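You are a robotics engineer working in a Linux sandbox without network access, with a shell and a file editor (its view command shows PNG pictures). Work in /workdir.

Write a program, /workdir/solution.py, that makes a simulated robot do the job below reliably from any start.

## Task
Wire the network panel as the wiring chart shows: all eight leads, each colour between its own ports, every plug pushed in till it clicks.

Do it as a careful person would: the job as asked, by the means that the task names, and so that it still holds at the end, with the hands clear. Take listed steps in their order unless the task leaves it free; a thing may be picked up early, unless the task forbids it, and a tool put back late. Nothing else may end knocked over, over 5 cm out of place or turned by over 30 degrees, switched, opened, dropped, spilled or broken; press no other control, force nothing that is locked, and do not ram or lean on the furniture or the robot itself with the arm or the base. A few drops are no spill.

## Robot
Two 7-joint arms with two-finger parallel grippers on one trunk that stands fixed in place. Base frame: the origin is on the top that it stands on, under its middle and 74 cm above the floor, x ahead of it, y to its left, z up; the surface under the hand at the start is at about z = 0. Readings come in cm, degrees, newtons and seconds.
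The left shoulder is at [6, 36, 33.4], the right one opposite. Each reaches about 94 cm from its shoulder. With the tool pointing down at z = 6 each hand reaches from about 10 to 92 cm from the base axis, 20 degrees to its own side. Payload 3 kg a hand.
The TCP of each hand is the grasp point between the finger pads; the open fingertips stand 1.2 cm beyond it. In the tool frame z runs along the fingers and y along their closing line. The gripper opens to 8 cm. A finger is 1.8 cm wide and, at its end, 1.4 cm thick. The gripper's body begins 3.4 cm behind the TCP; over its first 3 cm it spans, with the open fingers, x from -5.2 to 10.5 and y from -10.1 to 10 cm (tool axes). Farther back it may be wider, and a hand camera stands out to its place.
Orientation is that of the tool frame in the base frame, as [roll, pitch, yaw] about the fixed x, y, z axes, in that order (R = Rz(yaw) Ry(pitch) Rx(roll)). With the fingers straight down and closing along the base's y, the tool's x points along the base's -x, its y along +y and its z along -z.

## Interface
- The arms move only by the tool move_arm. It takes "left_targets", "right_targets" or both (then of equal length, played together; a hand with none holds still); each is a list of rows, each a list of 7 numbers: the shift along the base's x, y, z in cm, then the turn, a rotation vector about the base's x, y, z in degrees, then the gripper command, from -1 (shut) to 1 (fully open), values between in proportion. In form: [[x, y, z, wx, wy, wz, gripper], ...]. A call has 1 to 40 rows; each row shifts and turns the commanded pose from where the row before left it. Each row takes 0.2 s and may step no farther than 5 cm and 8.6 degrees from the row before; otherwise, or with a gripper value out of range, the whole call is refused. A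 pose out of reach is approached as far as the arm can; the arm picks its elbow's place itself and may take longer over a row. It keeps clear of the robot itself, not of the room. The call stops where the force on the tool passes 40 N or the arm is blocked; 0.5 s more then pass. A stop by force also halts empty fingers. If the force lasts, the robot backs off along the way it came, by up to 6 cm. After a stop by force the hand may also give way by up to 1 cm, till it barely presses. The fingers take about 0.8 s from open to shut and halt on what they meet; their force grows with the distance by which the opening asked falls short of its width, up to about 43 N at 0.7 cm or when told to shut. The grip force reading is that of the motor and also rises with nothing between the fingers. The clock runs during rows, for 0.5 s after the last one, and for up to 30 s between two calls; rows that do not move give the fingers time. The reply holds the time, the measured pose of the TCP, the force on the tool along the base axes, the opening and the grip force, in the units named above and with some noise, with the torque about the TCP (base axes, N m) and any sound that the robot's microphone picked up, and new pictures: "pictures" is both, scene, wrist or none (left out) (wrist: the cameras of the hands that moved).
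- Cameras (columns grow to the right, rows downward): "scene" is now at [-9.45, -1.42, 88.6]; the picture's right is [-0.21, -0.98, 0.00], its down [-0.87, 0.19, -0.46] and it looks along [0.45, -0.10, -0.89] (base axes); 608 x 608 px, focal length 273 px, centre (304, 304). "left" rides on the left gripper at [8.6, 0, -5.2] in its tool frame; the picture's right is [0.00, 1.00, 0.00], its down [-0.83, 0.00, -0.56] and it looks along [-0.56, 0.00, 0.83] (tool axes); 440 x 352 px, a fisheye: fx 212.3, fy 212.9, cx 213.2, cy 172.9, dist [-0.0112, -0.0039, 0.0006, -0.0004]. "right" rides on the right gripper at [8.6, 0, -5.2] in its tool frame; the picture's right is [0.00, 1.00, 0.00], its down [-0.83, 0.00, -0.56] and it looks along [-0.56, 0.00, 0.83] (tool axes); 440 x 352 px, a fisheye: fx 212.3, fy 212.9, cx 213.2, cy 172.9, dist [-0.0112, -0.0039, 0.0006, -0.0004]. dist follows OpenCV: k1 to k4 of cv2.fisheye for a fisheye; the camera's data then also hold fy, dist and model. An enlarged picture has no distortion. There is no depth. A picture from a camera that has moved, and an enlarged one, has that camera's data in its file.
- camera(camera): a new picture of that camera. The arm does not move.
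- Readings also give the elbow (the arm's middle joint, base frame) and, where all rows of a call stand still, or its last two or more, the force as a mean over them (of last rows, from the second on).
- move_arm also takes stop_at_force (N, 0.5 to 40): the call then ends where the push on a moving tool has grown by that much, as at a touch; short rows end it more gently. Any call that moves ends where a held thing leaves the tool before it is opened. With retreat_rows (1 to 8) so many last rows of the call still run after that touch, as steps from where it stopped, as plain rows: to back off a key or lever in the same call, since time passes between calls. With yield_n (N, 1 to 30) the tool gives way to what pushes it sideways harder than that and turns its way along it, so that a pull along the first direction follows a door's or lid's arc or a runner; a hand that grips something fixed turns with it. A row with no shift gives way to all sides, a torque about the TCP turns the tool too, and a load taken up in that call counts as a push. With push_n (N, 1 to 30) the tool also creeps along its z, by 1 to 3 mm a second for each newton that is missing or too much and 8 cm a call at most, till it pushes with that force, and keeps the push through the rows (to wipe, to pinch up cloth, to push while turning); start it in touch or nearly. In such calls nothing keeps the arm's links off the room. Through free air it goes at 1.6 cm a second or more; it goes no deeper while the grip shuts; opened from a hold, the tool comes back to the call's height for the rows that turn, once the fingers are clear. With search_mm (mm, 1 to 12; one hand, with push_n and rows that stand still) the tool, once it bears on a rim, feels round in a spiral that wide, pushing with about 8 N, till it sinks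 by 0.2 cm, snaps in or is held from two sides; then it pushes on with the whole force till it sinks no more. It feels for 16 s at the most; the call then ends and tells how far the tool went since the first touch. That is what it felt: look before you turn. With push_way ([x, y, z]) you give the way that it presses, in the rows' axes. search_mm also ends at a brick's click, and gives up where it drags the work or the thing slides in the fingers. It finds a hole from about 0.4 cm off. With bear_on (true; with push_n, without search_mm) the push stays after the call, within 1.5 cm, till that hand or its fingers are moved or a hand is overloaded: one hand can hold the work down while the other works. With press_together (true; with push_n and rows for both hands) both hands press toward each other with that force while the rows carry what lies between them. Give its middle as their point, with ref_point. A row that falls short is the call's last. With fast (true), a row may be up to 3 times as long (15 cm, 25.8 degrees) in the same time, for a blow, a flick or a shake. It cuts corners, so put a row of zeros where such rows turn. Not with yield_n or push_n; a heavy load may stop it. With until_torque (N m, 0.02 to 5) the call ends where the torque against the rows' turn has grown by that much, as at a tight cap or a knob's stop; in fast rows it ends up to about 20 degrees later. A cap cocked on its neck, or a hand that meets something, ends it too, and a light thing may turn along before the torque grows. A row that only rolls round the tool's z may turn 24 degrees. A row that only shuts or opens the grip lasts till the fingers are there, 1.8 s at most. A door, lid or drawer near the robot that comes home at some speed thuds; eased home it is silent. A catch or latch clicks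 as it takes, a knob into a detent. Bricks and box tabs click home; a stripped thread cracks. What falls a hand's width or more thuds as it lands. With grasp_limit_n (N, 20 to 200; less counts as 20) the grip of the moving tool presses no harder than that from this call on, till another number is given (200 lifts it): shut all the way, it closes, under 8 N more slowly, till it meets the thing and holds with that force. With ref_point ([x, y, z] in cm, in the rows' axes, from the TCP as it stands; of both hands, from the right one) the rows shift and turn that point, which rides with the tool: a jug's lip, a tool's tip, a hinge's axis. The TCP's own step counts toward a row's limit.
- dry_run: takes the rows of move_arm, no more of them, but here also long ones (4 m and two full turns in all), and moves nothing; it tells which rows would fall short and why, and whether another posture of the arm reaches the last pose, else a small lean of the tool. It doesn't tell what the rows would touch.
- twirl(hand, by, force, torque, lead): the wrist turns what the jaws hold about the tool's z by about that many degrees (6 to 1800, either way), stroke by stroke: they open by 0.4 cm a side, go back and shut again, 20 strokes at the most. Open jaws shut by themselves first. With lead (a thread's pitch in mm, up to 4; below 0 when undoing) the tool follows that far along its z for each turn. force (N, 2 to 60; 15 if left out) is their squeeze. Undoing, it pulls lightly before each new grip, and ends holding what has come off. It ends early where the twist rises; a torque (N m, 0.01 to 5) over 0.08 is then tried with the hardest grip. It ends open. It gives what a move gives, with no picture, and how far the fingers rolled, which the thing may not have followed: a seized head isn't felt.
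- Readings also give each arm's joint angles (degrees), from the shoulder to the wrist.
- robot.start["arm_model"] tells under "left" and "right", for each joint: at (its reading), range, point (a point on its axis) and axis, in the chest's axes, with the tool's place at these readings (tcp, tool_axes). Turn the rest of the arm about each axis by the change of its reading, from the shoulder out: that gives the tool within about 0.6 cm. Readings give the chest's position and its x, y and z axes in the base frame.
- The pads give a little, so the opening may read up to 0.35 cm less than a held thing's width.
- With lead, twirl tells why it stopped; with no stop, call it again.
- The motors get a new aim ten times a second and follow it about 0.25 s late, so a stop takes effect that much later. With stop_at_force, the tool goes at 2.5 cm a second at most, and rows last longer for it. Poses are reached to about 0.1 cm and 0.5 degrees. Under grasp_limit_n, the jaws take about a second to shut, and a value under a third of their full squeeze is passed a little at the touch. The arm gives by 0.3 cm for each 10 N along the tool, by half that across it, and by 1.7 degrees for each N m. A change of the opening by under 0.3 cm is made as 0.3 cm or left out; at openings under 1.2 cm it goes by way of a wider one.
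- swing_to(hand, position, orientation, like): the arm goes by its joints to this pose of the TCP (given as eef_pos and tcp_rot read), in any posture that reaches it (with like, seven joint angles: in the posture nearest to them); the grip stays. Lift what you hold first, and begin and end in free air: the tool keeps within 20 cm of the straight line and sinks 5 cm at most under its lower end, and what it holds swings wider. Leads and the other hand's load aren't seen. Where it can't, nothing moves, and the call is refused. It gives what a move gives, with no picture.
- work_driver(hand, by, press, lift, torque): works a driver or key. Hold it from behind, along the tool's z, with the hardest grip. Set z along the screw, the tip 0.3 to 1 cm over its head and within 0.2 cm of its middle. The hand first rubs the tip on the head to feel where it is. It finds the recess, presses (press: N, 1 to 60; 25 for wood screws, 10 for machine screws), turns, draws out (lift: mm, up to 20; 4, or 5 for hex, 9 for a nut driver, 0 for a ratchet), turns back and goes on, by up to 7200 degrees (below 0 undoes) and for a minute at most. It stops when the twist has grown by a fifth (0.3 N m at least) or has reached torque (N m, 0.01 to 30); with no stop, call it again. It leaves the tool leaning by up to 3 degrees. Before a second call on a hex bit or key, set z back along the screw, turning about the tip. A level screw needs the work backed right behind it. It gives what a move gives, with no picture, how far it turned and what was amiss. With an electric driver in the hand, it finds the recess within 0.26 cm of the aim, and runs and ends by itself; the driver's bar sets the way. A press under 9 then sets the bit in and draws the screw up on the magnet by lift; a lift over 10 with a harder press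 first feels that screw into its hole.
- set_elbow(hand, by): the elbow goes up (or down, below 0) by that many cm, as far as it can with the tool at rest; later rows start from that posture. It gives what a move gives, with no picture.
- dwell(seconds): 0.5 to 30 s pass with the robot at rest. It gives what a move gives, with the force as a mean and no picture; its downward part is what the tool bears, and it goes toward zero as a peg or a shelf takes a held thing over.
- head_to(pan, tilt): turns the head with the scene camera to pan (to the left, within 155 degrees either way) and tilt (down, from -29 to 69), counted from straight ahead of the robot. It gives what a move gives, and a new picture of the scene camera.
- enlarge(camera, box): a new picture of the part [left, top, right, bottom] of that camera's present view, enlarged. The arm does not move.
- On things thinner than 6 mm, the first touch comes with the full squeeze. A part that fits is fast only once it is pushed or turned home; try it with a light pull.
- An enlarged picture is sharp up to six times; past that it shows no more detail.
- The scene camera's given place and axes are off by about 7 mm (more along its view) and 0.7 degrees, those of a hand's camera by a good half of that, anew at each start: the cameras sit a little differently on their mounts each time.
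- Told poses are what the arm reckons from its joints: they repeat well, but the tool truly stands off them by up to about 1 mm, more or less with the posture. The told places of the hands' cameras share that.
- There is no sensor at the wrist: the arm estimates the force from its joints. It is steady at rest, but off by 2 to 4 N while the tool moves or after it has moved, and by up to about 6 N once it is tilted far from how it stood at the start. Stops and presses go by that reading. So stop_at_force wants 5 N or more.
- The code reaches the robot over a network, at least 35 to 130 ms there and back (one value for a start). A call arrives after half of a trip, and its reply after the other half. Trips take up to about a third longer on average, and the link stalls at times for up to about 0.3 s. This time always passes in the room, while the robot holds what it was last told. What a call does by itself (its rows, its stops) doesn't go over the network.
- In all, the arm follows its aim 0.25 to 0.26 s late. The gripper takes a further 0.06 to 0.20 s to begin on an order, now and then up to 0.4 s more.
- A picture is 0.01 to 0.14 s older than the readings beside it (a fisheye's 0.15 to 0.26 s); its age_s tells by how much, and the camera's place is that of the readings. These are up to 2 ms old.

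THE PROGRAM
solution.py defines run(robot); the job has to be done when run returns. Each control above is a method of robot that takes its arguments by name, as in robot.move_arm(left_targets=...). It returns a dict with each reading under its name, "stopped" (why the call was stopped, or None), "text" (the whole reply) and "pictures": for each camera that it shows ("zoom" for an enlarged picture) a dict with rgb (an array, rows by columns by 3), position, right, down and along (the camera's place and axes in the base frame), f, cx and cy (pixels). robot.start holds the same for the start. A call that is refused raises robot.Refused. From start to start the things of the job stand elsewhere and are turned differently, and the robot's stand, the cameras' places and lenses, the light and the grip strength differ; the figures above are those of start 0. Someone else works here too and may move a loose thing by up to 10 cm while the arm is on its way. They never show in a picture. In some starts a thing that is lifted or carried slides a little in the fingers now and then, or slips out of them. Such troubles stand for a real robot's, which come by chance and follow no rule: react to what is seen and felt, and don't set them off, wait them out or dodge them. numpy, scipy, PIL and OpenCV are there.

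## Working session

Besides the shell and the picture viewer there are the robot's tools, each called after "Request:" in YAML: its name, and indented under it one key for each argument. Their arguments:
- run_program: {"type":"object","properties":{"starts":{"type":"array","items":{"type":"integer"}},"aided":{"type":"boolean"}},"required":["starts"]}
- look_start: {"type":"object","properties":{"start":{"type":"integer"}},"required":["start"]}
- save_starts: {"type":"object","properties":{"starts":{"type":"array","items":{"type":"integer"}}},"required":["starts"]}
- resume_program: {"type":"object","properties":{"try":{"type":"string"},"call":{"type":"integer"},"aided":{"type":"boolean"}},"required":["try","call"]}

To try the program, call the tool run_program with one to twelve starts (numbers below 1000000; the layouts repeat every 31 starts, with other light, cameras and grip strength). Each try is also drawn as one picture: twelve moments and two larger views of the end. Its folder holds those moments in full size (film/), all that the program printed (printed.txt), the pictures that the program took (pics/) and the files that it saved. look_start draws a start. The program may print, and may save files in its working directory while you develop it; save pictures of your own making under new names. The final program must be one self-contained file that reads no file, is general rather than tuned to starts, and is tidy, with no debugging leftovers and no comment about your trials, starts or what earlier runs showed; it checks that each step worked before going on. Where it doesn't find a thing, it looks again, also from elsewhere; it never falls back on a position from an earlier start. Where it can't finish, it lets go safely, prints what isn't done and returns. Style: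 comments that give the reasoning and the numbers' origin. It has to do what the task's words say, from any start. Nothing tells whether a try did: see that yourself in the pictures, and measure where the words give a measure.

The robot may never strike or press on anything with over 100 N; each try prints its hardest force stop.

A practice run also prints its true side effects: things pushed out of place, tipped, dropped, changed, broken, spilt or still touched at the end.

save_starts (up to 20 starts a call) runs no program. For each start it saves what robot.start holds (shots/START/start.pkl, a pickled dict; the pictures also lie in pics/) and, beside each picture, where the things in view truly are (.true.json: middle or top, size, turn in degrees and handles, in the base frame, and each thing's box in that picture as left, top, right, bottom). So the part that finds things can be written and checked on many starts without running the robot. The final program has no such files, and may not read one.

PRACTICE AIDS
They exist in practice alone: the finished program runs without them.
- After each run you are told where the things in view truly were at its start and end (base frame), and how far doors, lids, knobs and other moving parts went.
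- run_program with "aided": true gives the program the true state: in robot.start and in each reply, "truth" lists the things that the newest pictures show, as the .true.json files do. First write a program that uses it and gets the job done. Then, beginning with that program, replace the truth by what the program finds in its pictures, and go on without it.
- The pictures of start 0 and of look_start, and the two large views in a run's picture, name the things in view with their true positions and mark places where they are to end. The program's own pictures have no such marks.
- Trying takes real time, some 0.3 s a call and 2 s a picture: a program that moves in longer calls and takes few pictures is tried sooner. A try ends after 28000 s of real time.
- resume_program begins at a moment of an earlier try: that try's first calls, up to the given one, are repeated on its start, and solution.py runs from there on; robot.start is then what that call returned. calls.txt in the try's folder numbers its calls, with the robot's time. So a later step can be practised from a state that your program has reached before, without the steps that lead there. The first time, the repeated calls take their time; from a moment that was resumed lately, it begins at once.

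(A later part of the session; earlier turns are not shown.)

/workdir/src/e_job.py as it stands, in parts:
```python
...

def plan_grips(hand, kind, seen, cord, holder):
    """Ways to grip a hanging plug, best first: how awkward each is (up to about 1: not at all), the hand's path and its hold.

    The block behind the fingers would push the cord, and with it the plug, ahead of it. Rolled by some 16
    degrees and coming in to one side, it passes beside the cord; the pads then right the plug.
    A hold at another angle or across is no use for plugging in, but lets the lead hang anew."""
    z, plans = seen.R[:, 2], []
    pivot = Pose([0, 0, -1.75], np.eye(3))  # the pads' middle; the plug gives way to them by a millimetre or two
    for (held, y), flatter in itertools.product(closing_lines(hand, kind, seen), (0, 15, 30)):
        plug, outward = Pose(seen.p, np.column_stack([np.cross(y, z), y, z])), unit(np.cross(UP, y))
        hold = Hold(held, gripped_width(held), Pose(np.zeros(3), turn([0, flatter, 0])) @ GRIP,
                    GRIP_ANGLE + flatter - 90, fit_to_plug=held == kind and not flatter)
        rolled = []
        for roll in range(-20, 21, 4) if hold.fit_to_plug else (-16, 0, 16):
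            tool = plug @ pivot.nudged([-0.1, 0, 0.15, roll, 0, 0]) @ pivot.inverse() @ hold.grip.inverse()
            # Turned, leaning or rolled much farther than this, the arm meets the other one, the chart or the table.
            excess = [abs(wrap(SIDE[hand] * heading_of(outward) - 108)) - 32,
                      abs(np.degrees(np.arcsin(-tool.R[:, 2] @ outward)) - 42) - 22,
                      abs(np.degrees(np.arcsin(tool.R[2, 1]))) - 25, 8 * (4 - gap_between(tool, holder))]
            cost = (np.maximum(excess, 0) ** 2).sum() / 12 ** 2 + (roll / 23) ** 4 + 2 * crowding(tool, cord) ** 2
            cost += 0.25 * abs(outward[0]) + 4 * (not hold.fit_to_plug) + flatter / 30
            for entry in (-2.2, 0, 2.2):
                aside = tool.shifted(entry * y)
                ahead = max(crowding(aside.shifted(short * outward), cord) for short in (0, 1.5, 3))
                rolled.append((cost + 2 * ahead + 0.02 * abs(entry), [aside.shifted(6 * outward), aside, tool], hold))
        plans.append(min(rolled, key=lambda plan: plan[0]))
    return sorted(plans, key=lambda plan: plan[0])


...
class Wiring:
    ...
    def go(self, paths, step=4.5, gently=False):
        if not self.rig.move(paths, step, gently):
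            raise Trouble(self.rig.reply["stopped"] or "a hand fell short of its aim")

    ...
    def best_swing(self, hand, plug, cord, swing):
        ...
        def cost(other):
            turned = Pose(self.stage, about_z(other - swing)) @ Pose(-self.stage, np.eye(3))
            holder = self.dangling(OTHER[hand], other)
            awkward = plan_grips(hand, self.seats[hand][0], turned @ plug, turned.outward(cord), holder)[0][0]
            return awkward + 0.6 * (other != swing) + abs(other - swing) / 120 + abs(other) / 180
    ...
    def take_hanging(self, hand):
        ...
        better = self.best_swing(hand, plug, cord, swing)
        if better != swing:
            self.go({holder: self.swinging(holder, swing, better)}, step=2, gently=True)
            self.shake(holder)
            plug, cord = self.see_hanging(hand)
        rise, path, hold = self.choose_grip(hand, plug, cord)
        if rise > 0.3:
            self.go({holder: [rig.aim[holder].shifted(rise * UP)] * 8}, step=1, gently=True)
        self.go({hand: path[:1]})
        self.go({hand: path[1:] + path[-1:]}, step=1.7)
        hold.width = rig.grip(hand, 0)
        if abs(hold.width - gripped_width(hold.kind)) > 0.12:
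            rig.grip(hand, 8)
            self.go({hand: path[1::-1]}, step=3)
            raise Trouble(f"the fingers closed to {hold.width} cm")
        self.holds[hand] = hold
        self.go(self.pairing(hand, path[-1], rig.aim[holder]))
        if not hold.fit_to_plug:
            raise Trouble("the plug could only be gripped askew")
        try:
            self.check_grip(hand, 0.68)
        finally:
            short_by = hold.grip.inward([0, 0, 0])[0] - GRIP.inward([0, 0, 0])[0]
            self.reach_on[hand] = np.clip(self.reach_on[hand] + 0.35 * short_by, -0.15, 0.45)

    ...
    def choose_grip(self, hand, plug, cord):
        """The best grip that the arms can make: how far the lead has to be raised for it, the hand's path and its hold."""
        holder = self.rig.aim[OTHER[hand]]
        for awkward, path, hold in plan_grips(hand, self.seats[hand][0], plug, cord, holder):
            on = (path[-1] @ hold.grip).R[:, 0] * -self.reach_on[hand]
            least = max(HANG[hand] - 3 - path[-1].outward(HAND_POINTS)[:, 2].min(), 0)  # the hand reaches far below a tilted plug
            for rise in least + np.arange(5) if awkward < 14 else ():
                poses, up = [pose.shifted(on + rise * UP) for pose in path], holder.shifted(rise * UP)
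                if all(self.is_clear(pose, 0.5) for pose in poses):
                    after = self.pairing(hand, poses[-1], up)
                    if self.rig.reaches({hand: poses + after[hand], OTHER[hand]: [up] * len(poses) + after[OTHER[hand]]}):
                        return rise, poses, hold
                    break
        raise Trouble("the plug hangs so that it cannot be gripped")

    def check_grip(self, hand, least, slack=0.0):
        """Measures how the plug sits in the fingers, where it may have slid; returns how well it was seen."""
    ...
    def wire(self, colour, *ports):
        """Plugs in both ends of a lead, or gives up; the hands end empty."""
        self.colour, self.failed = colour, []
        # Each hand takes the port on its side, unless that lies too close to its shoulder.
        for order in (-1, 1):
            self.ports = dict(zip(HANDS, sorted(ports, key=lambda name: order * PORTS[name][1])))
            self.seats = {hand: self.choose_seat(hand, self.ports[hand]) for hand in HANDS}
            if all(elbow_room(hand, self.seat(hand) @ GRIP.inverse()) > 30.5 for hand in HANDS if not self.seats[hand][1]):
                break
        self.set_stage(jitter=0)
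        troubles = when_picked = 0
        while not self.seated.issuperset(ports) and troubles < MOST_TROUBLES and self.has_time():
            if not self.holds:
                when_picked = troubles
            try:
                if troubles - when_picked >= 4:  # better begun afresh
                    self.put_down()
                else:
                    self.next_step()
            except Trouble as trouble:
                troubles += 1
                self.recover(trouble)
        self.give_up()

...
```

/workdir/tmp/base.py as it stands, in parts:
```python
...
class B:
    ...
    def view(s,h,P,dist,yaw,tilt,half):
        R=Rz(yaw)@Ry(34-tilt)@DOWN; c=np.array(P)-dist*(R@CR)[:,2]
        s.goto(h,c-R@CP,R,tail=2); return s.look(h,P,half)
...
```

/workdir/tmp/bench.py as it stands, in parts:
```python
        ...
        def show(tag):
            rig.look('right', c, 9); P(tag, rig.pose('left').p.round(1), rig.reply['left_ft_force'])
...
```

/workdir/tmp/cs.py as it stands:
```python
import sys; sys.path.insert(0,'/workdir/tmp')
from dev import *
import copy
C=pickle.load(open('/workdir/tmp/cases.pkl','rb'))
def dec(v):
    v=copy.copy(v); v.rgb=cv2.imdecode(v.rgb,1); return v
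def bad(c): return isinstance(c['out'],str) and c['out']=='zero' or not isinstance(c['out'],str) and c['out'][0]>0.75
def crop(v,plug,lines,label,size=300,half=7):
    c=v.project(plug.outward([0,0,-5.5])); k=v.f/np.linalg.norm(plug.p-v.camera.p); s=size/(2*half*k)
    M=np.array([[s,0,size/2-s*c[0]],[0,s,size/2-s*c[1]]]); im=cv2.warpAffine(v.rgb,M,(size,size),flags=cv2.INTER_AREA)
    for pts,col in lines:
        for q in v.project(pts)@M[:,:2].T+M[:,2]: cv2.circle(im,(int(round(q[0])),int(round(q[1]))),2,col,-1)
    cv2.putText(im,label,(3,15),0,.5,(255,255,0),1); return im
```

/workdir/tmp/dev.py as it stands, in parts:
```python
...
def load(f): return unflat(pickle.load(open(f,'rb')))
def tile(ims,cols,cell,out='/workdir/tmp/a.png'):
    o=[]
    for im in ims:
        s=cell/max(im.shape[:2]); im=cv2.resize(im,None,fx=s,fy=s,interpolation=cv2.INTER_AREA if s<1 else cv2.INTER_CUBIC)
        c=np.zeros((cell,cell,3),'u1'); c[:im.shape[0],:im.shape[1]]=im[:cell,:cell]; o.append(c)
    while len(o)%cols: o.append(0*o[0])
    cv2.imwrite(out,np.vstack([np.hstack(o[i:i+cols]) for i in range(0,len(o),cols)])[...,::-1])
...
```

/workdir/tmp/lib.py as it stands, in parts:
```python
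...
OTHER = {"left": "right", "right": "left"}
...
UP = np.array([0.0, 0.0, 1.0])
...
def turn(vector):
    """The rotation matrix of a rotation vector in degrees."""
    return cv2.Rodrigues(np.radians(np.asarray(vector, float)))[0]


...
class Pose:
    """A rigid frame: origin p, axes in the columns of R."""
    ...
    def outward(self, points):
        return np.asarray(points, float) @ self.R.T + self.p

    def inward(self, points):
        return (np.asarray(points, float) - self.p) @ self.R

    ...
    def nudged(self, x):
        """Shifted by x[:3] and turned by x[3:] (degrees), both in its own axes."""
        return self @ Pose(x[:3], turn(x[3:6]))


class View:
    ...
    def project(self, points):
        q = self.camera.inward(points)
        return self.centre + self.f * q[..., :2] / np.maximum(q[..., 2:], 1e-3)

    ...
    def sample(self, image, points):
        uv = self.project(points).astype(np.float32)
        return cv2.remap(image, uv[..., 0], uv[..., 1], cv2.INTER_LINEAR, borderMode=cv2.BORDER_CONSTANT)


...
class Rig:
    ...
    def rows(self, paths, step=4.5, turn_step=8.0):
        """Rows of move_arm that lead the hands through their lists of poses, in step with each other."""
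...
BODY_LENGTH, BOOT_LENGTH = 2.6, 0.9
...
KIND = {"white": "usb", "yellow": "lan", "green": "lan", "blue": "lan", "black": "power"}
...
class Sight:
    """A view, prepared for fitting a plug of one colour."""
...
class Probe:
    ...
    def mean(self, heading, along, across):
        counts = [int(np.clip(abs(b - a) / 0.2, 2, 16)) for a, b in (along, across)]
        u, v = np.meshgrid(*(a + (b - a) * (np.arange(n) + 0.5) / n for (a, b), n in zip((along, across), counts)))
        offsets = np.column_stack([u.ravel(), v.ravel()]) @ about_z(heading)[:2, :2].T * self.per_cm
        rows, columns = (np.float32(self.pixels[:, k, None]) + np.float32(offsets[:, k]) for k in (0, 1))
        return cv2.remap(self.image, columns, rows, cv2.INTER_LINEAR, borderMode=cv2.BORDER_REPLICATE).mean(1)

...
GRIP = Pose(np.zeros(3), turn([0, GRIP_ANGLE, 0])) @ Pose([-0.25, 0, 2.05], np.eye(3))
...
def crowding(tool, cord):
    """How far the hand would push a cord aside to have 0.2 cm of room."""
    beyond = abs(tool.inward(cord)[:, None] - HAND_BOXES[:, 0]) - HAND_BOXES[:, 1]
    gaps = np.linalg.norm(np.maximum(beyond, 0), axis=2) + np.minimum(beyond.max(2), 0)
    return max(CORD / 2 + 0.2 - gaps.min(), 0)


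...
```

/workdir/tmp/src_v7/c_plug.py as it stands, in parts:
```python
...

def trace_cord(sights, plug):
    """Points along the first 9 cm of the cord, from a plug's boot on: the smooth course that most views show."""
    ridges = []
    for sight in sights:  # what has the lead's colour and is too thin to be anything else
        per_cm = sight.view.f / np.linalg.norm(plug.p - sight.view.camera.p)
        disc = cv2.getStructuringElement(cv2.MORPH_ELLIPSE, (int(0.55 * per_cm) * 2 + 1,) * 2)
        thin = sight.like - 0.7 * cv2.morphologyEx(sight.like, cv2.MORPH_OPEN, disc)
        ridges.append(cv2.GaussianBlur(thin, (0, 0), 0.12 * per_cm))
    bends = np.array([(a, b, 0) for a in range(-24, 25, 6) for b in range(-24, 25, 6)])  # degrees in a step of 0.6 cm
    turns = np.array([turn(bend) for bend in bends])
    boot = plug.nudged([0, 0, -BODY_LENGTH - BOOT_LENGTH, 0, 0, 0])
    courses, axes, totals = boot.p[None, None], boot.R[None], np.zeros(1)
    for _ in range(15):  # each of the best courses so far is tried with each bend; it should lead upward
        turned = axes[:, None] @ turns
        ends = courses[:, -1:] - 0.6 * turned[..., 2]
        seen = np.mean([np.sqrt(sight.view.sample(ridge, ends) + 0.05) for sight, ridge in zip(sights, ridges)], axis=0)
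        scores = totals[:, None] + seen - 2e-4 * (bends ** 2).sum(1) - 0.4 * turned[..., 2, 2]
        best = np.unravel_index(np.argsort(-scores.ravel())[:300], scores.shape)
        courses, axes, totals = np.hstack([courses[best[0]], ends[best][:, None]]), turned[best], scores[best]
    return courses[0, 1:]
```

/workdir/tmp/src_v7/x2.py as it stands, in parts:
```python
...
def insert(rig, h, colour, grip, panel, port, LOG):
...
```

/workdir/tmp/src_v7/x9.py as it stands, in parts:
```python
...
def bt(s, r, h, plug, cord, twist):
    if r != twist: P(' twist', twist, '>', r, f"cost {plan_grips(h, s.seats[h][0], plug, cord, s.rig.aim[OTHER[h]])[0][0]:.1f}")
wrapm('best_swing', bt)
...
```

View /workdir/tmp/a.png

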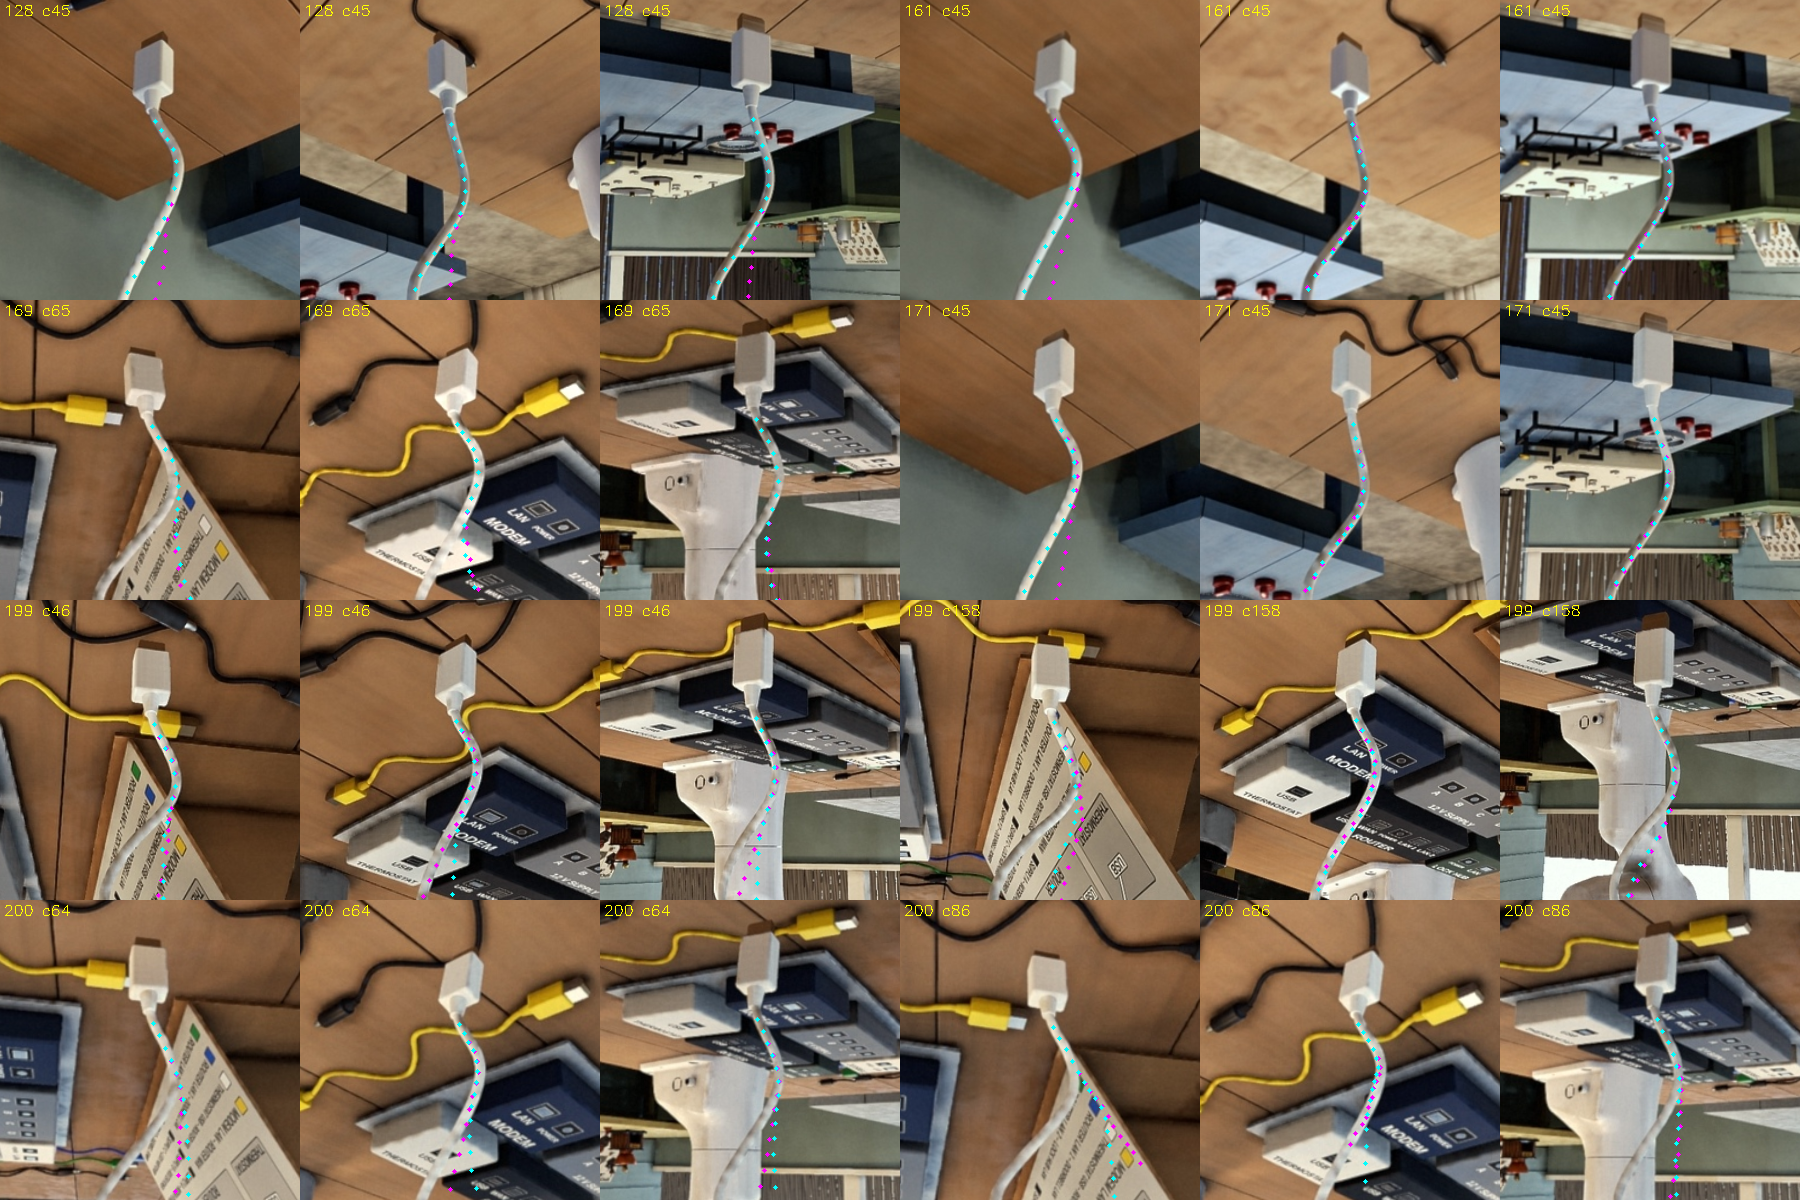

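```bash
cd /workdir/tmp && cat > t49.py <<'EOF'
from cs import *
def trace2(sights, plug, w=0.8, blur=0.05, k=0.25):
    ridges = []
    for sight in sights:
        per_cm = sight.view.f / np.linalg.norm(plug.p - sight.view.camera.p)
        disc = cv2.getStructuringElement(cv2.MORPH_ELLIPSE, (int(0.55 * per_cm) * 2 + 1,) * 2)
        thin = sight.like - 0.7 * cv2.morphologyEx(sight.like, cv2.MORPH_OPEN, disc)
        # the structure tensor: which way edges run
        gx, gy = (cv2.GaussianBlur(s, (0, 0), 0.02 * per_cm) * per_cm for s in sight.slopes)
        t = np.dstack([(gx*gx - gy*gy).sum(2), 2 * (gx*gy).sum(2)]); n = (gx*gx + gy*gy).sum(2)[..., None]
        t = t / (n + k ** 2)
        ridges.append(cv2.GaussianBlur(np.float32(np.dstack([thin, t])), (0, 0), 0.12 * per_cm))
    bends = np.array([(a, b, 0) for a in range(-24, 25, 6) for b in range(-24, 25, 6)])
    turns = np.array([turn(bend) for bend in bends])
    boot = plug.nudged([0, 0, -BODY_LENGTH - BOOT_LENGTH, 0, 0, 0])
    courses, axes, totals = boot.p[None, None], boot.R[None], np.zeros(1)
    for _ in range(15):
        turned = axes[:, None] @ turns
        ends = courses[:, -1:] - 0.6 * turned[..., 2]
        seen = 0
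        for sight, ridge in zip(sights, ridges):
            v = sight.view; d = v.project(ends) - v.project(courses[:, -1:]); a = 2 * np.arctan2(d[..., 1], d[..., 0])
            r = v.sample(ridge, ends)
            seen = seen + (np.sqrt(r[..., 0] + 0.05) - w * (r[..., 1] * np.cos(a) + r[..., 2] * np.sin(a))) / len(sights)
        scores = totals[:, None] + seen - 2e-4 * (bends ** 2).sum(1) - 0.4 * turned[..., 2, 2]
        best = np.unravel_index(np.argsort(-scores.ravel())[:300], scores.shape)
        courses, axes, totals = np.hstack([courses[best[0]], ends[best][:, None]]), turned[best], scores[best]
    return courses[0, 1:]
if __name__=='__main__':
    ims=[]; seen=set()
    for c in C:
        if c['colour']=='white' and bad(c) and (c['run'] not in seen or c['n'] in (158,86)):
            seen.add(c['run']); vs=[dec(v) for v in c['views']]; S=[Sight(v,'white','usb') for v in vs]
            new=trace2(S,c['plug'],float(sys.argv[1]),k=float(sys.argv[2]))
            ims+=[crop(v,c['plug'],[(c['cord'],(255,0,255)),(new,(0,255,255))],f"{c['run'][9:]} c{c['n']}",size=250) for v in vs]
    tile(ims,6,250)
EOF
time python t49.py 0.8 0.2
```

```text
real	0m2.320s
user	0m2.342s
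sys	0m0.179s
```

View /workdir/tmp/a.png

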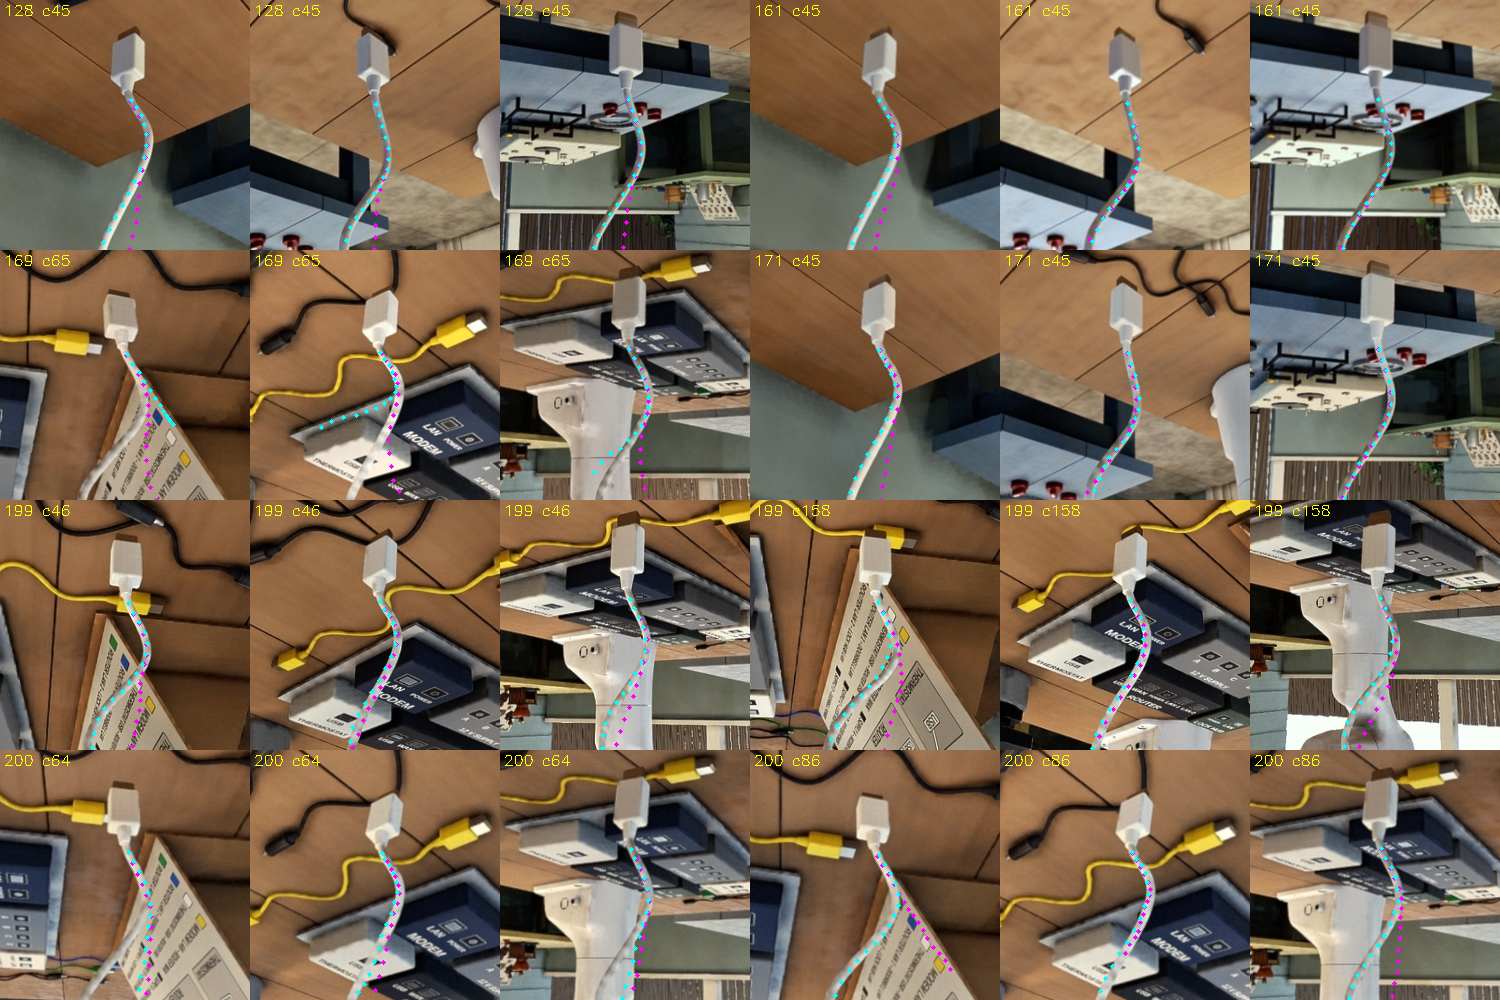

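```bash
cd /workdir/tmp && cat > t49.py <<'EOF'
from cs import *
def maps(sight, plug, k, blur):
    per_cm = sight.view.f / np.linalg.norm(plug.p - sight.view.camera.p)
    disc = cv2.getStructuringElement(cv2.MORPH_ELLIPSE, (int(0.55 * per_cm) * 2 + 1,) * 2)
    thin = sight.like - 0.7 * cv2.morphologyEx(sight.like, cv2.MORPH_OPEN, disc)
    gx, gy = (s * per_cm for s in sight.slopes)
    t = np.dstack([(gx*gx - gy*gy).sum(2), 2 * (gx*gy).sum(2)]) / ((gx*gx + gy*gy).sum(2)[..., None] + k ** 2)
    return cv2.GaussianBlur(thin, (0, 0), 0.12 * per_cm), cv2.GaussianBlur(np.float32(t), (0, 0), blur * per_cm)
def trace2(sights, plug, w=0.8, k=0.2, blur=0.07, mix=0.5, up=0.4, bend=2e-4):
    M = [maps(s, plug, k, blur) for s in sights]
    bends = np.array([(a, b, 0) for a in range(-24, 25, 6) for b in range(-24, 25, 6)])
    turns = np.array([turn(bend) for bend in bends])
    boot = plug.nudged([0, 0, -BODY_LENGTH - BOOT_LENGTH, 0, 0, 0])
    courses, axes, totals = boot.p[None, None], boot.R[None], np.zeros(1)
    for _ in range(15):
        turned = axes[:, None] @ turns
        ends = courses[:, -1:] - 0.6 * turned[..., 2]
        seen = 0
        for sight, (ridge, ten) in zip(sights, M):
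            v = sight.view; uv = v.project(ends); d = uv - v.project(courses[:, -1:]); a = np.arctan2(d[..., 1], d[..., 0])
            n = np.dstack([-np.sin(a), np.cos(a)]) * 0.2 * v.f / np.linalg.norm(plug.p - v.camera.p)
            e = []
            for s in (1, -1):
                r = cv2.remap(ten, np.float32(uv + s * n), None, cv2.INTER_LINEAR)
                e.append(-(r[..., 0] * np.cos(2 * a) + r[..., 1] * np.sin(2 * a)))
            seen = seen + (np.sqrt(cv2.remap(ridge, np.float32(uv), None, cv2.INTER_LINEAR) + 0.05) + w * (mix * np.minimum(*e) + (1 - mix) * np.mean(e, 0))) / len(sights)
        scores = totals[:, None] + seen - bend * (bends ** 2).sum(1) - up * turned[..., 2, 2]
        best = np.unravel_index(np.argsort(-scores.ravel())[:300], scores.shape)
        courses, axes, totals = np.hstack([courses[best[0]], ends[best][:, None]]), turned[best], scores[best]
    return courses[0, 1:]
def spread(cs, cords):
    # distance to the fourth nearest other trace, in the plug's frame, either way round
    P=np.array([c['plug'].inward(t)[:13] for c,t in zip(cs,cords)]); Q=P*[-1,-1,1]
    D=np.minimum(np.linalg.norm(P[:,None]-P,axis=3).max(2),np.linalg.norm(P[:,None]-Q,axis=3).max(2))
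    same=np.array([[a['run']==b['run'] for b in cs] for a in cs]); D[same]=9
    return np.sort(D,1)[:,3]
if __name__=='__main__':
    cs=[c for c in C if c['colour']==sys.argv[1]]
    sets=eval(sys.argv[2]); R=[[] for _ in sets]
    for c in cs:
        S=[Sight(dec(v),c['colour'],KIND[c['colour']]) for v in c['views']]
        for r,a in zip(R,sets): r.append(trace2(S,c['plug'],**a))
    for a,r in [('old',[c['cord'] for c in cs])]+list(zip(sets,R)):
        d=spread(cs,r); print(a,len(d),'med',np.median(d).round(2),'>0.6',(d>.6).sum(),'>1',(d>1).sum(),'mean',d.mean().round(3))
    pickle.dump(R,open('tr.pkl','wb'))
EOF
time python t49.py white "[dict(w=.8,mix=0),dict(w=.8,mix=.5),dict(w=.8,mix=1),dict(w=1.5,mix=.5),dict(w=1.5,mix=.5,k=.1),dict(w=1.5,mix=.5,blur=.1),dict(w=.8,mix=.5,up=.2)]"
```

```text
old 88 med 0.23 >0.6 30 >1 13 mean 0.509
{'w': 0.8, 'mix': 0} 88 med 0.19 >0.6 20 >1 9 mean 0.382
{'w': 0.8, 'mix': 0.5} 88 med 0.2 >0.6 17 >1 9 mean 0.392
{'w': 0.8, 'mix': 1} 88 med 0.23 >0.6 19 >1 9 mean 0.408
{'w': 1.5, 'mix': 0.5} 88 med 0.25 >0.6 20 >1 10 mean 0.417
{'w': 1.5, 'mix': 0.5, 'k': 0.1} 88 med 0.25 >0.6 20 >1 9 mean 0.425
{'w': 1.5, 'mix': 0.5, 'blur': 0.1} 88 med 0.23 >0.6 17 >1 10 mean 0.396
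{'w': 0.8, 'mix': 0.5, 'up': 0.2} 88 med 0.23 >0.6 17 >1 9 mean 0.399
real	2m14.805s
user	2m12.765s
sys	0m2.172s
```

```bash
cd /workdir/tmp && cat > t50.py <<'EOF'
from t49 import *
cs=[c for c in C if c['colour']==sys.argv[1]]; R=pickle.load(open('tr.pkl','rb'))[int(sys.argv[2])]
d=spread(cs,R) if sys.argv[3]=='spread' else np.array([np.linalg.norm(r-c['cord'],axis=1)[:13].max() for r,c in zip(R,cs)]); ims=[]
print((d>.5).sum(),len(d))
for i in np.argsort(-d)[:12]:
    c=cs[i]; ims+=[crop(dec(v),c['plug'],[(c['cord'],(255,0,255)),(R[i],(0,255,255))],f"{c['run'][9:]} c{c['n']} {d[i]:.1f}",size=210) for v in c['views']]
tile(ims,9,210)
EOF
python t50.py white 1 spread
```

```text
24 88
```

View /workdir/tmp/a.png

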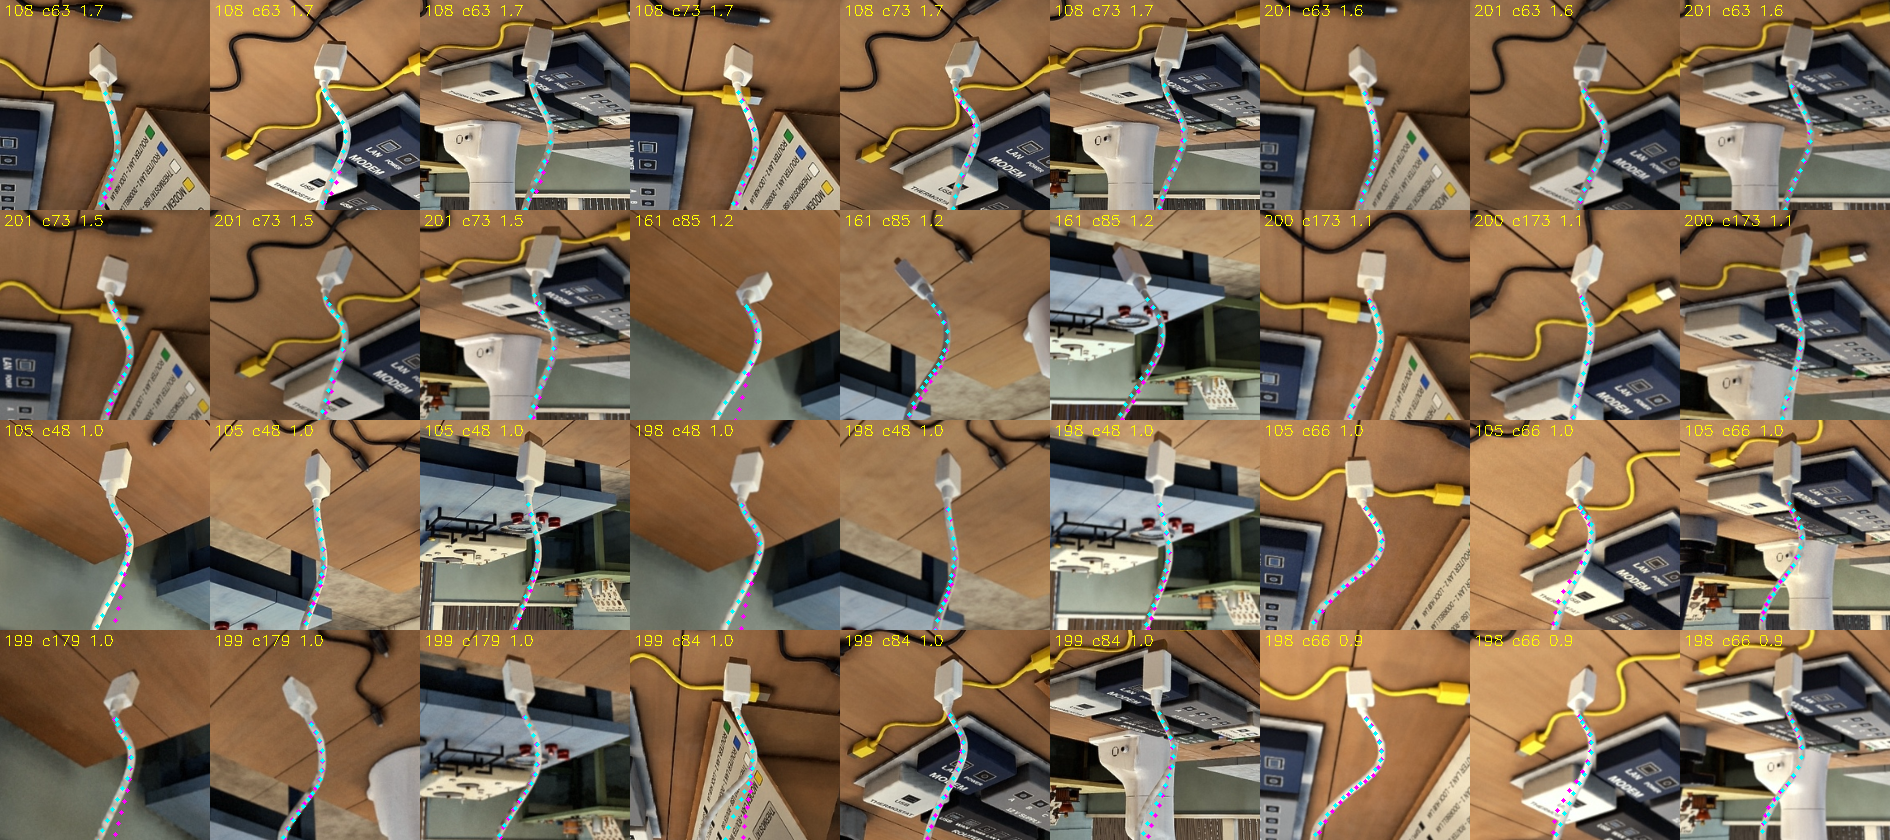

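```bash
cd /workdir/tmp && time python t49.py black "[dict(w=.8,mix=.5)]" && python t50.py black 0 diff
```

```text
old 316 med 0.22 >0.6 53 >1 32 mean 0.428
{'w': 0.8, 'mix': 0.5} 316 med 0.21 >0.6 54 >1 33 mean 0.436
8 316
real	1m22.908s
user	1m19.862s
sys	0m3.203s
```

View /workdir/tmp/a.png

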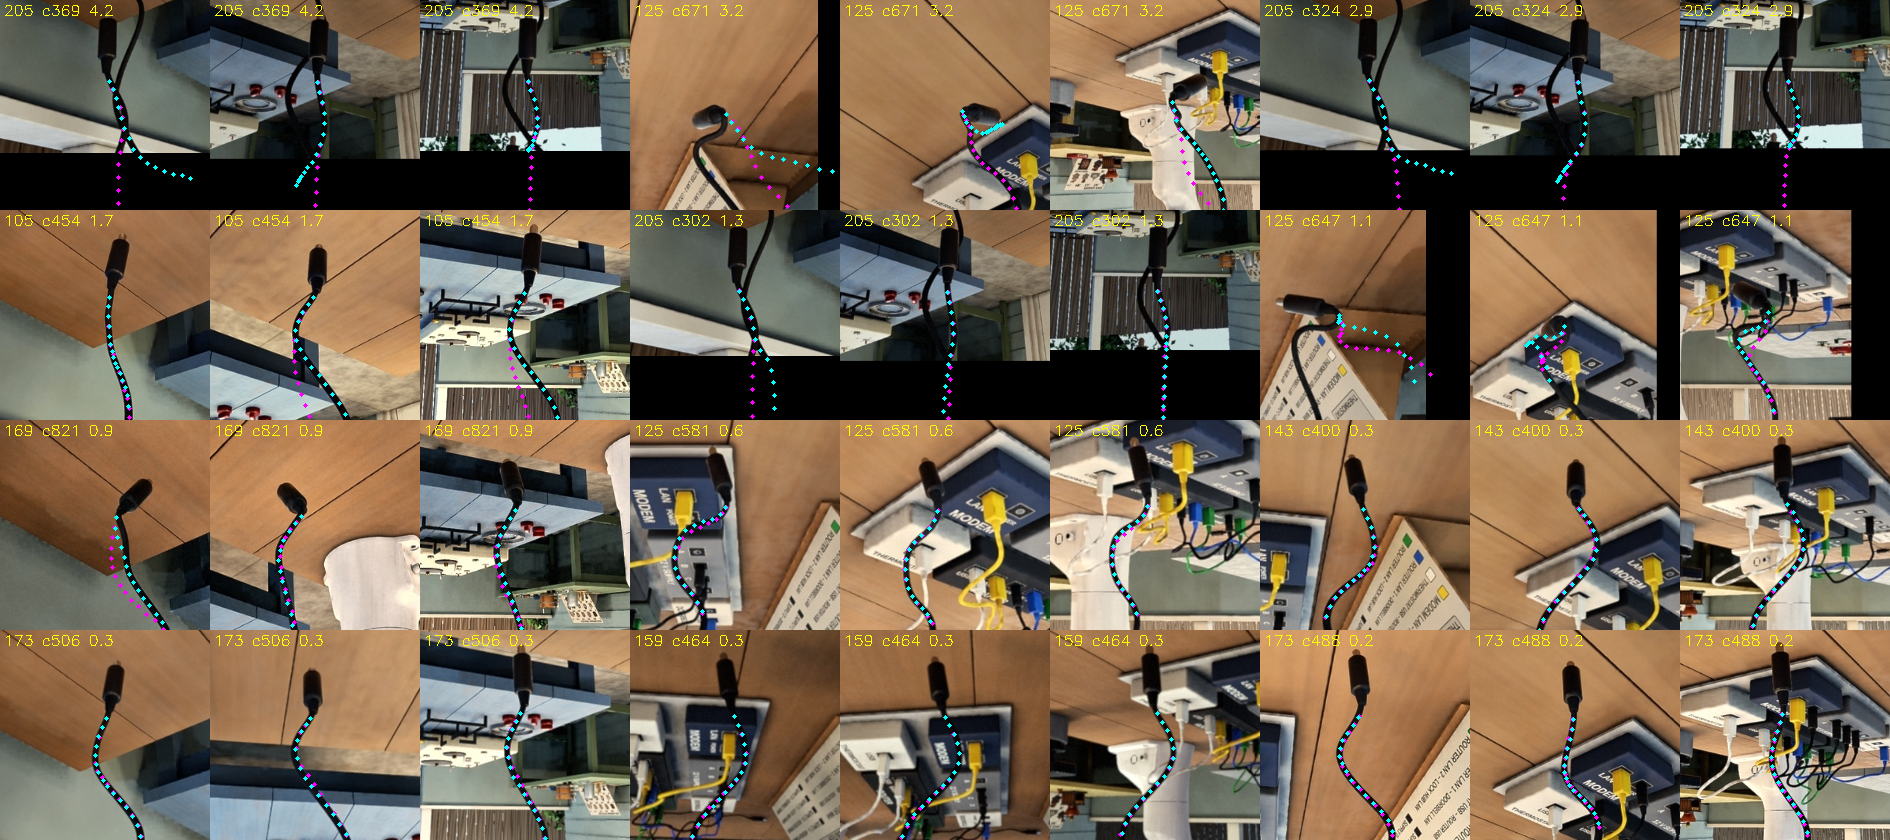

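```bash
cd /workdir && python - <<'EOF'
s=open('src/c_plug.py').read()
old=s[s.index("def trace_cord(sights, plug):"):]
new='''class CordFinder:
    """Tells how well a view shows a cord along given steps: by its colour and, as on a background of that colour, by its two edges."""

    def __init__(self, sight, near):
        self.view, self.per_cm = sight.view, sight.view.f / np.linalg.norm(near - sight.view.camera.p)
        disc = cv2.getStructuringElement(cv2.MORPH_ELLIPSE, (int(0.55 * self.per_cm) * 2 + 1,) * 2)
        thin = sight.like - 0.7 * cv2.morphologyEx(sight.like, cv2.MORPH_OPEN, disc)  # too thin to be anything else
        self.colour = cv2.GaussianBlur(thin, (0, 0), 0.12 * self.per_cm)
        # The edges' direction as a doubled angle, so that it does not matter which side is the brighter.
        x, y = (slope * self.per_cm for slope in sight.slopes)
        edges = np.dstack([(y * y - x * x).sum(2), -2 * (x * y).sum(2)]) / ((x * x + y * y).sum(2, keepdims=True) + 0.04)
        self.edges = cv2.GaussianBlur(np.float32(edges), (0, 0), 0.07 * self.per_cm)

    def scores(self, starts, ends):
        pixels = self.view.project(ends)
        a = np.arctan2(*np.moveaxis(pixels - self.view.project(starts), -1, 0)[::-1])
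        across, along = 0.2 * self.per_cm * np.dstack([-np.sin(a), np.cos(a)]), np.dstack([np.cos(2 * a), np.sin(2 * a)])
        both = [(cv2.remap(self.edges, np.float32(pixels + side * across), None, cv2.INTER_LINEAR) * along).sum(2) for side in (1, -1)]
        return np.sqrt(self.view.sample(self.colour, ends) + 0.05) + 0.4 * (np.min(both, axis=0) + np.mean(both, axis=0))


def trace_cord(sights, plug):
    """Points along the first 9 cm of the cord, from a plug's boot on: the smooth course that most views show."""
    finders = [CordFinder(sight, plug.p) for sight in sights]
    bends = np.array([(a, b, 0) for a in range(-24, 25, 6) for b in range(-24, 25, 6)])  # degrees in a step of 0.6 cm
    turns = np.array([turn(bend) for bend in bends])
    boot = plug.nudged([0, 0, -BODY_LENGTH - BOOT_LENGTH, 0, 0, 0])
    courses, axes, totals = boot.p[None, None], boot.R[None], np.zeros(1)
    for _ in range(15):  # each of the best courses so far is tried with each bend; it should lead upward
        turned = axes[:, None] @ turns
        ends = courses[:, -1:] - 0.6 * turned[..., 2]
        seen = np.mean([finder.scores(courses[:, -1:], ends) for finder in finders], axis=0)
        scores = totals[:, None] + seen - 2e-4 * (bends ** 2).sum(1) - 0.4 * turned[..., 2, 2]
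        best = np.unravel_index(np.argsort(-scores.ravel())[:300], scores.shape)
        courses, axes, totals = np.hstack([courses[best[0]], ends[best][:, None]]), turned[best], scores[best]
    return courses[0, 1:]
'''
open('src/c_plug.py','w').write(s.replace(old,new))
EOF
cd tmp && cat > t51.py <<'EOF'
from t49 import *
import time
out=[]
for i,c in enumerate(C):
    if c['tool'] is None: continue
    if c['colour']=='white' or i%25==0:
        S=[Sight(dec(v),c['colour'],KIND[c['colour']]) for v in c['views']]
        t0=time.time(); new=trace_cord(S,c['plug'])
        if i%100==0: print('check',abs(new-trace2(S,c['plug'])).max().round(3),round(time.time()-t0,2))
    else: new=c['cord']
    out.append({k:v for k,v in c.items() if k not in('views','pre')}|{'cord':new})
pickle.dump(out,open('cases2.pkl','wb'))
EOF
python t51.py; cat > t52.py <<'EOF'
import sys; sys.path.insert(0,'/workdir/tmp')
from dev import *
C=pickle.load(open('cases2.pkl','rb')); rows=[]
for c in C:
    if c['run'].endswith('205') and 300<c['n']<380 or c['run'].endswith('125') and c['n']>500: continue
    t,p=c['tool'],c['plug']; t=Pose(t.p-[0,0,(t@GRIP).p[2]-p.p[2]],t.R)
    ang=np.degrees(np.arccos(t.R[:,2]@p.R[:,2]))
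    if ang>44: continue
    o=c['out']; off=2.0 if isinstance(o,str) else o[0]
    if off==2 and c['colour'] not in('white','black'): continue
    rows.append((crowding(t,c['cord']),abs(np.degrees(np.arcsin(t.R[:,1]@p.R[:,2]))),off,c['colour']=='black',c['colour']=='white'))
R=np.array(rows)
for name,m in(('black',R[:,3]==1),('white',R[:,4]==1),('lan',R[:,3]+R[:,4]==0)):
  print(name)
  for a,b in((0,.001),(.001,.1),(.1,.2),(.2,.3),(.3,.45),(.45,9)):
    r=R[m&(R[:,0]>=a)&(R[:,0]<b)]
    if len(r): print('  crowd',a,b,len(r),'off med',np.median(r[:,2]).round(2),'bad',(r[:,2]>(.75 if name=='black' else .95)).sum())
  for a,b in((0,6),(6,10),(10,14),(14,18),(18,30)):
    r=R[m&(R[:,1]>=a)&(R[:,1]<b)]
    if len(r): print('  roll',a,b,len(r),'off med',np.median(r[:,2]).round(2),'bad',(r[:,2]>(.75 if name=='black' else .95)).sum())
EOF
python t52.py
```

```text
check 0.0 0.46
check 0.0 0.43
check 0.0 0.44
check 0.0 0.43
check 0.0 0.45
check 0.0 0.42
check 0.0 0.44
black
  crowd 0 0.001 71 off med 0.33 bad 3
  crowd 0.001 0.1 70 off med 0.32 bad 1
  crowd 0.1 0.2 79 off med 0.27 bad 2
  crowd 0.2 0.3 54 off med 0.23 bad 2
  crowd 0.3 0.45 23 off med 0.33 bad 2
  crowd 0.45 9 3 off med 0.95 bad 2
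  roll 0 6 11 off med 0.27 bad 1
  roll 6 10 5 off med 0.27 bad 0
  roll 10 14 128 off med 0.28 bad 2
  roll 14 18 140 off med 0.29 bad 4
  roll 18 30 16 off med 0.55 bad 5
white
  crowd 0 0.001 6 off med 0.07 bad 0
  crowd 0.001 0.1 6 off med 0.02 bad 0
  crowd 0.1 0.2 4 off med 0.1 bad 0
  crowd 0.2 0.3 9 off med 0.01 bad 0
  crowd 0.3 0.45 28 off med 0.15 bad 2
  crowd 0.45 9 33 off med 0.43 bad 8
  roll 0 6 4 off med -0.12 bad 0
  roll 6 10 9 off med 0.41 bad 3
  roll 10 14 14 off med 0.77 bad 6
  roll 14 18 48 off med 0.16 bad 1
  roll 18 30 11 off med 0.15 bad 0
lan
  crowd 0 0.001 62 off med 0.18 bad 0
  crowd 0.001 0.1 29 off med 0.23 bad 0
  crowd 0.1 0.2 32 off med 0.19 bad 1
  crowd 0.2 0.3 25 off med 0.17 bad 0
  crowd 0.3 0.45 68 off med 0.15 bad 0
  crowd 0.45 9 3 off med -0.11 bad 0
  roll 0 6 26 off med 0.13 bad 0
  roll 6 10 9 off med 0.25 bad 0
  roll 10 14 26 off med 0.13 bad 0
  roll 14 18 79 off med 0.15 bad 0
  roll 18 30 79 off med 0.23 bad 1
```

```bash
cd /workdir && python - <<'EOF'
s=open('src/e_job.py').read()
def rep(a,b):
    global s
    assert s.count(a)==1,(a,s.count(a)); s=s.replace(a,b)
rep('def plan_grips(hand, kind, seen, cord, holder):','def plan_grips(hand, kind, seen, cord, holder, missed):')
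rep('''    A hold at another angle or across is no use for plugging in, but lets the lead hang anew."""''','''    A hold at another angle or across is no use for plugging in, but lets the lead hang anew.
    `missed` tells how the cord ran, in the tool frame, at the grips that have failed."""''')
rep('''            cost += 0.25 * abs(outward[0]) + 4 * (not hold.fit_to_plug) + flatter / 30
''','''            cost += 0.25 * abs(outward[0]) + 4 * (not hold.fit_to_plug) + flatter / 30
            cost += sum(1.5 * np.exp(-((tool.inward(cord) - course) ** 2).sum(1).mean()) for course in missed)
''')
rep('turned.outward(cord), holder)[0][0]','turned.outward(cord), holder, self.missed)[0][0]')
rep('plug, cord, holder):\n            on =','plug, cord, holder, self.missed):\n            on =')
rep('''        self.go({hand: path[:1]})
''','''        self.missed.append(path[-1].inward(cord + rise * UP))  # until it has worked
        self.go({hand: path[:1]})
''')
rep('''            self.check_grip(hand, 0.68)
        finally:''','''            self.check_grip(hand, 0.68)
            self.missed.pop()
        finally:''')
rep("self.colour, self.failed = colour, []","self.colour, self.failed, self.missed = colour, [], []")
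open('src/e_job.py','w').write(s)
s=open('src/x9.py').read()
s=s.replace("s.rig.aim[OTHER[h]])[0][0]","s.rig.aim[OTHER[h]], s.missed)[0][0]"); open('src/x9.py','w').write(s)
EOF
cd tmp && cat > t53.py <<'EOF'
import sys; sys.path.insert(0,'/workdir/tmp')
from dev import *
import os
cases=[]; picks=[]
for d in sorted(sum([glob.glob(f'/workdir/runs/{a}_*') for a in ('039','040','043','050')],[])):
    D=load(d+'/log.pkl'); L=D['log']
    for i,e in enumerate(L):
        if e['tag']=='grip_lying' and e['colour']=='black' and e['spots'][0][0]:
            v=e['view']; v.rgb=cv2.imencode('.png',v.rgb)[1]
            cases.append(dict(run=os.path.basename(d),n=e['n'],view=v,point=e['point'],spots=e['spots'][0][1],table=D['state']['table']))
pickle.dump(cases,open('/workdir/tmp/close.pkl','wb')); print(len(cases))
print(np.sort([c['spots'][0][0] if c['spots'] else 0 for c in cases]).round(2))
EOF
python t53.py
```

```text
152
[0.36 0.41 0.48 0.53 0.63 0.63 0.64 0.65 0.65 0.65 0.65 0.66 0.68 0.69
 0.69 0.7  0.7  0.7  0.71 0.72 0.72 0.73 0.74 0.74 0.74 0.74 0.74 0.75
 0.75 0.76 0.76 0.76 0.76 0.76 0.77 0.77 0.77 0.77 0.77 0.77 0.77 0.78
 0.78 0.78 0.78 0.79 0.79 0.79 0.79 0.79 0.79 0.79 0.8  0.8  0.8  0.81
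 0.81 0.81 0.81 0.81 0.81 0.81 0.81 0.82 0.82 0.82 0.82 0.82 0.82 0.82
 0.83 0.83 0.83 0.83 0.83 0.83 0.84 0.84 0.84 0.84 0.84 0.84 0.84 0.84
 0.85 0.85 0.85 0.85 0.85 0.85 0.85 0.85 0.86 0.86 0.86 0.86 0.86 0.86
 0.86 0.86 0.86 0.87 0.87 0.87 0.87 0.87 0.87 0.87 0.87 0.87 0.88 0.88
 0.88 0.88 0.88 0.88 0.88 0.88 0.88 0.88 0.88 0.89 0.89 0.89 0.89 0.89
 0.89 0.89 0.89 0.89 0.89 0.9  0.9  0.9  0.9  0.9  0.91 0.91 0.91 0.91
 0.91 0.91 0.92 0.92 0.92 0.92 0.92 0.92 0.93 0.93 0.94 0.94]
```

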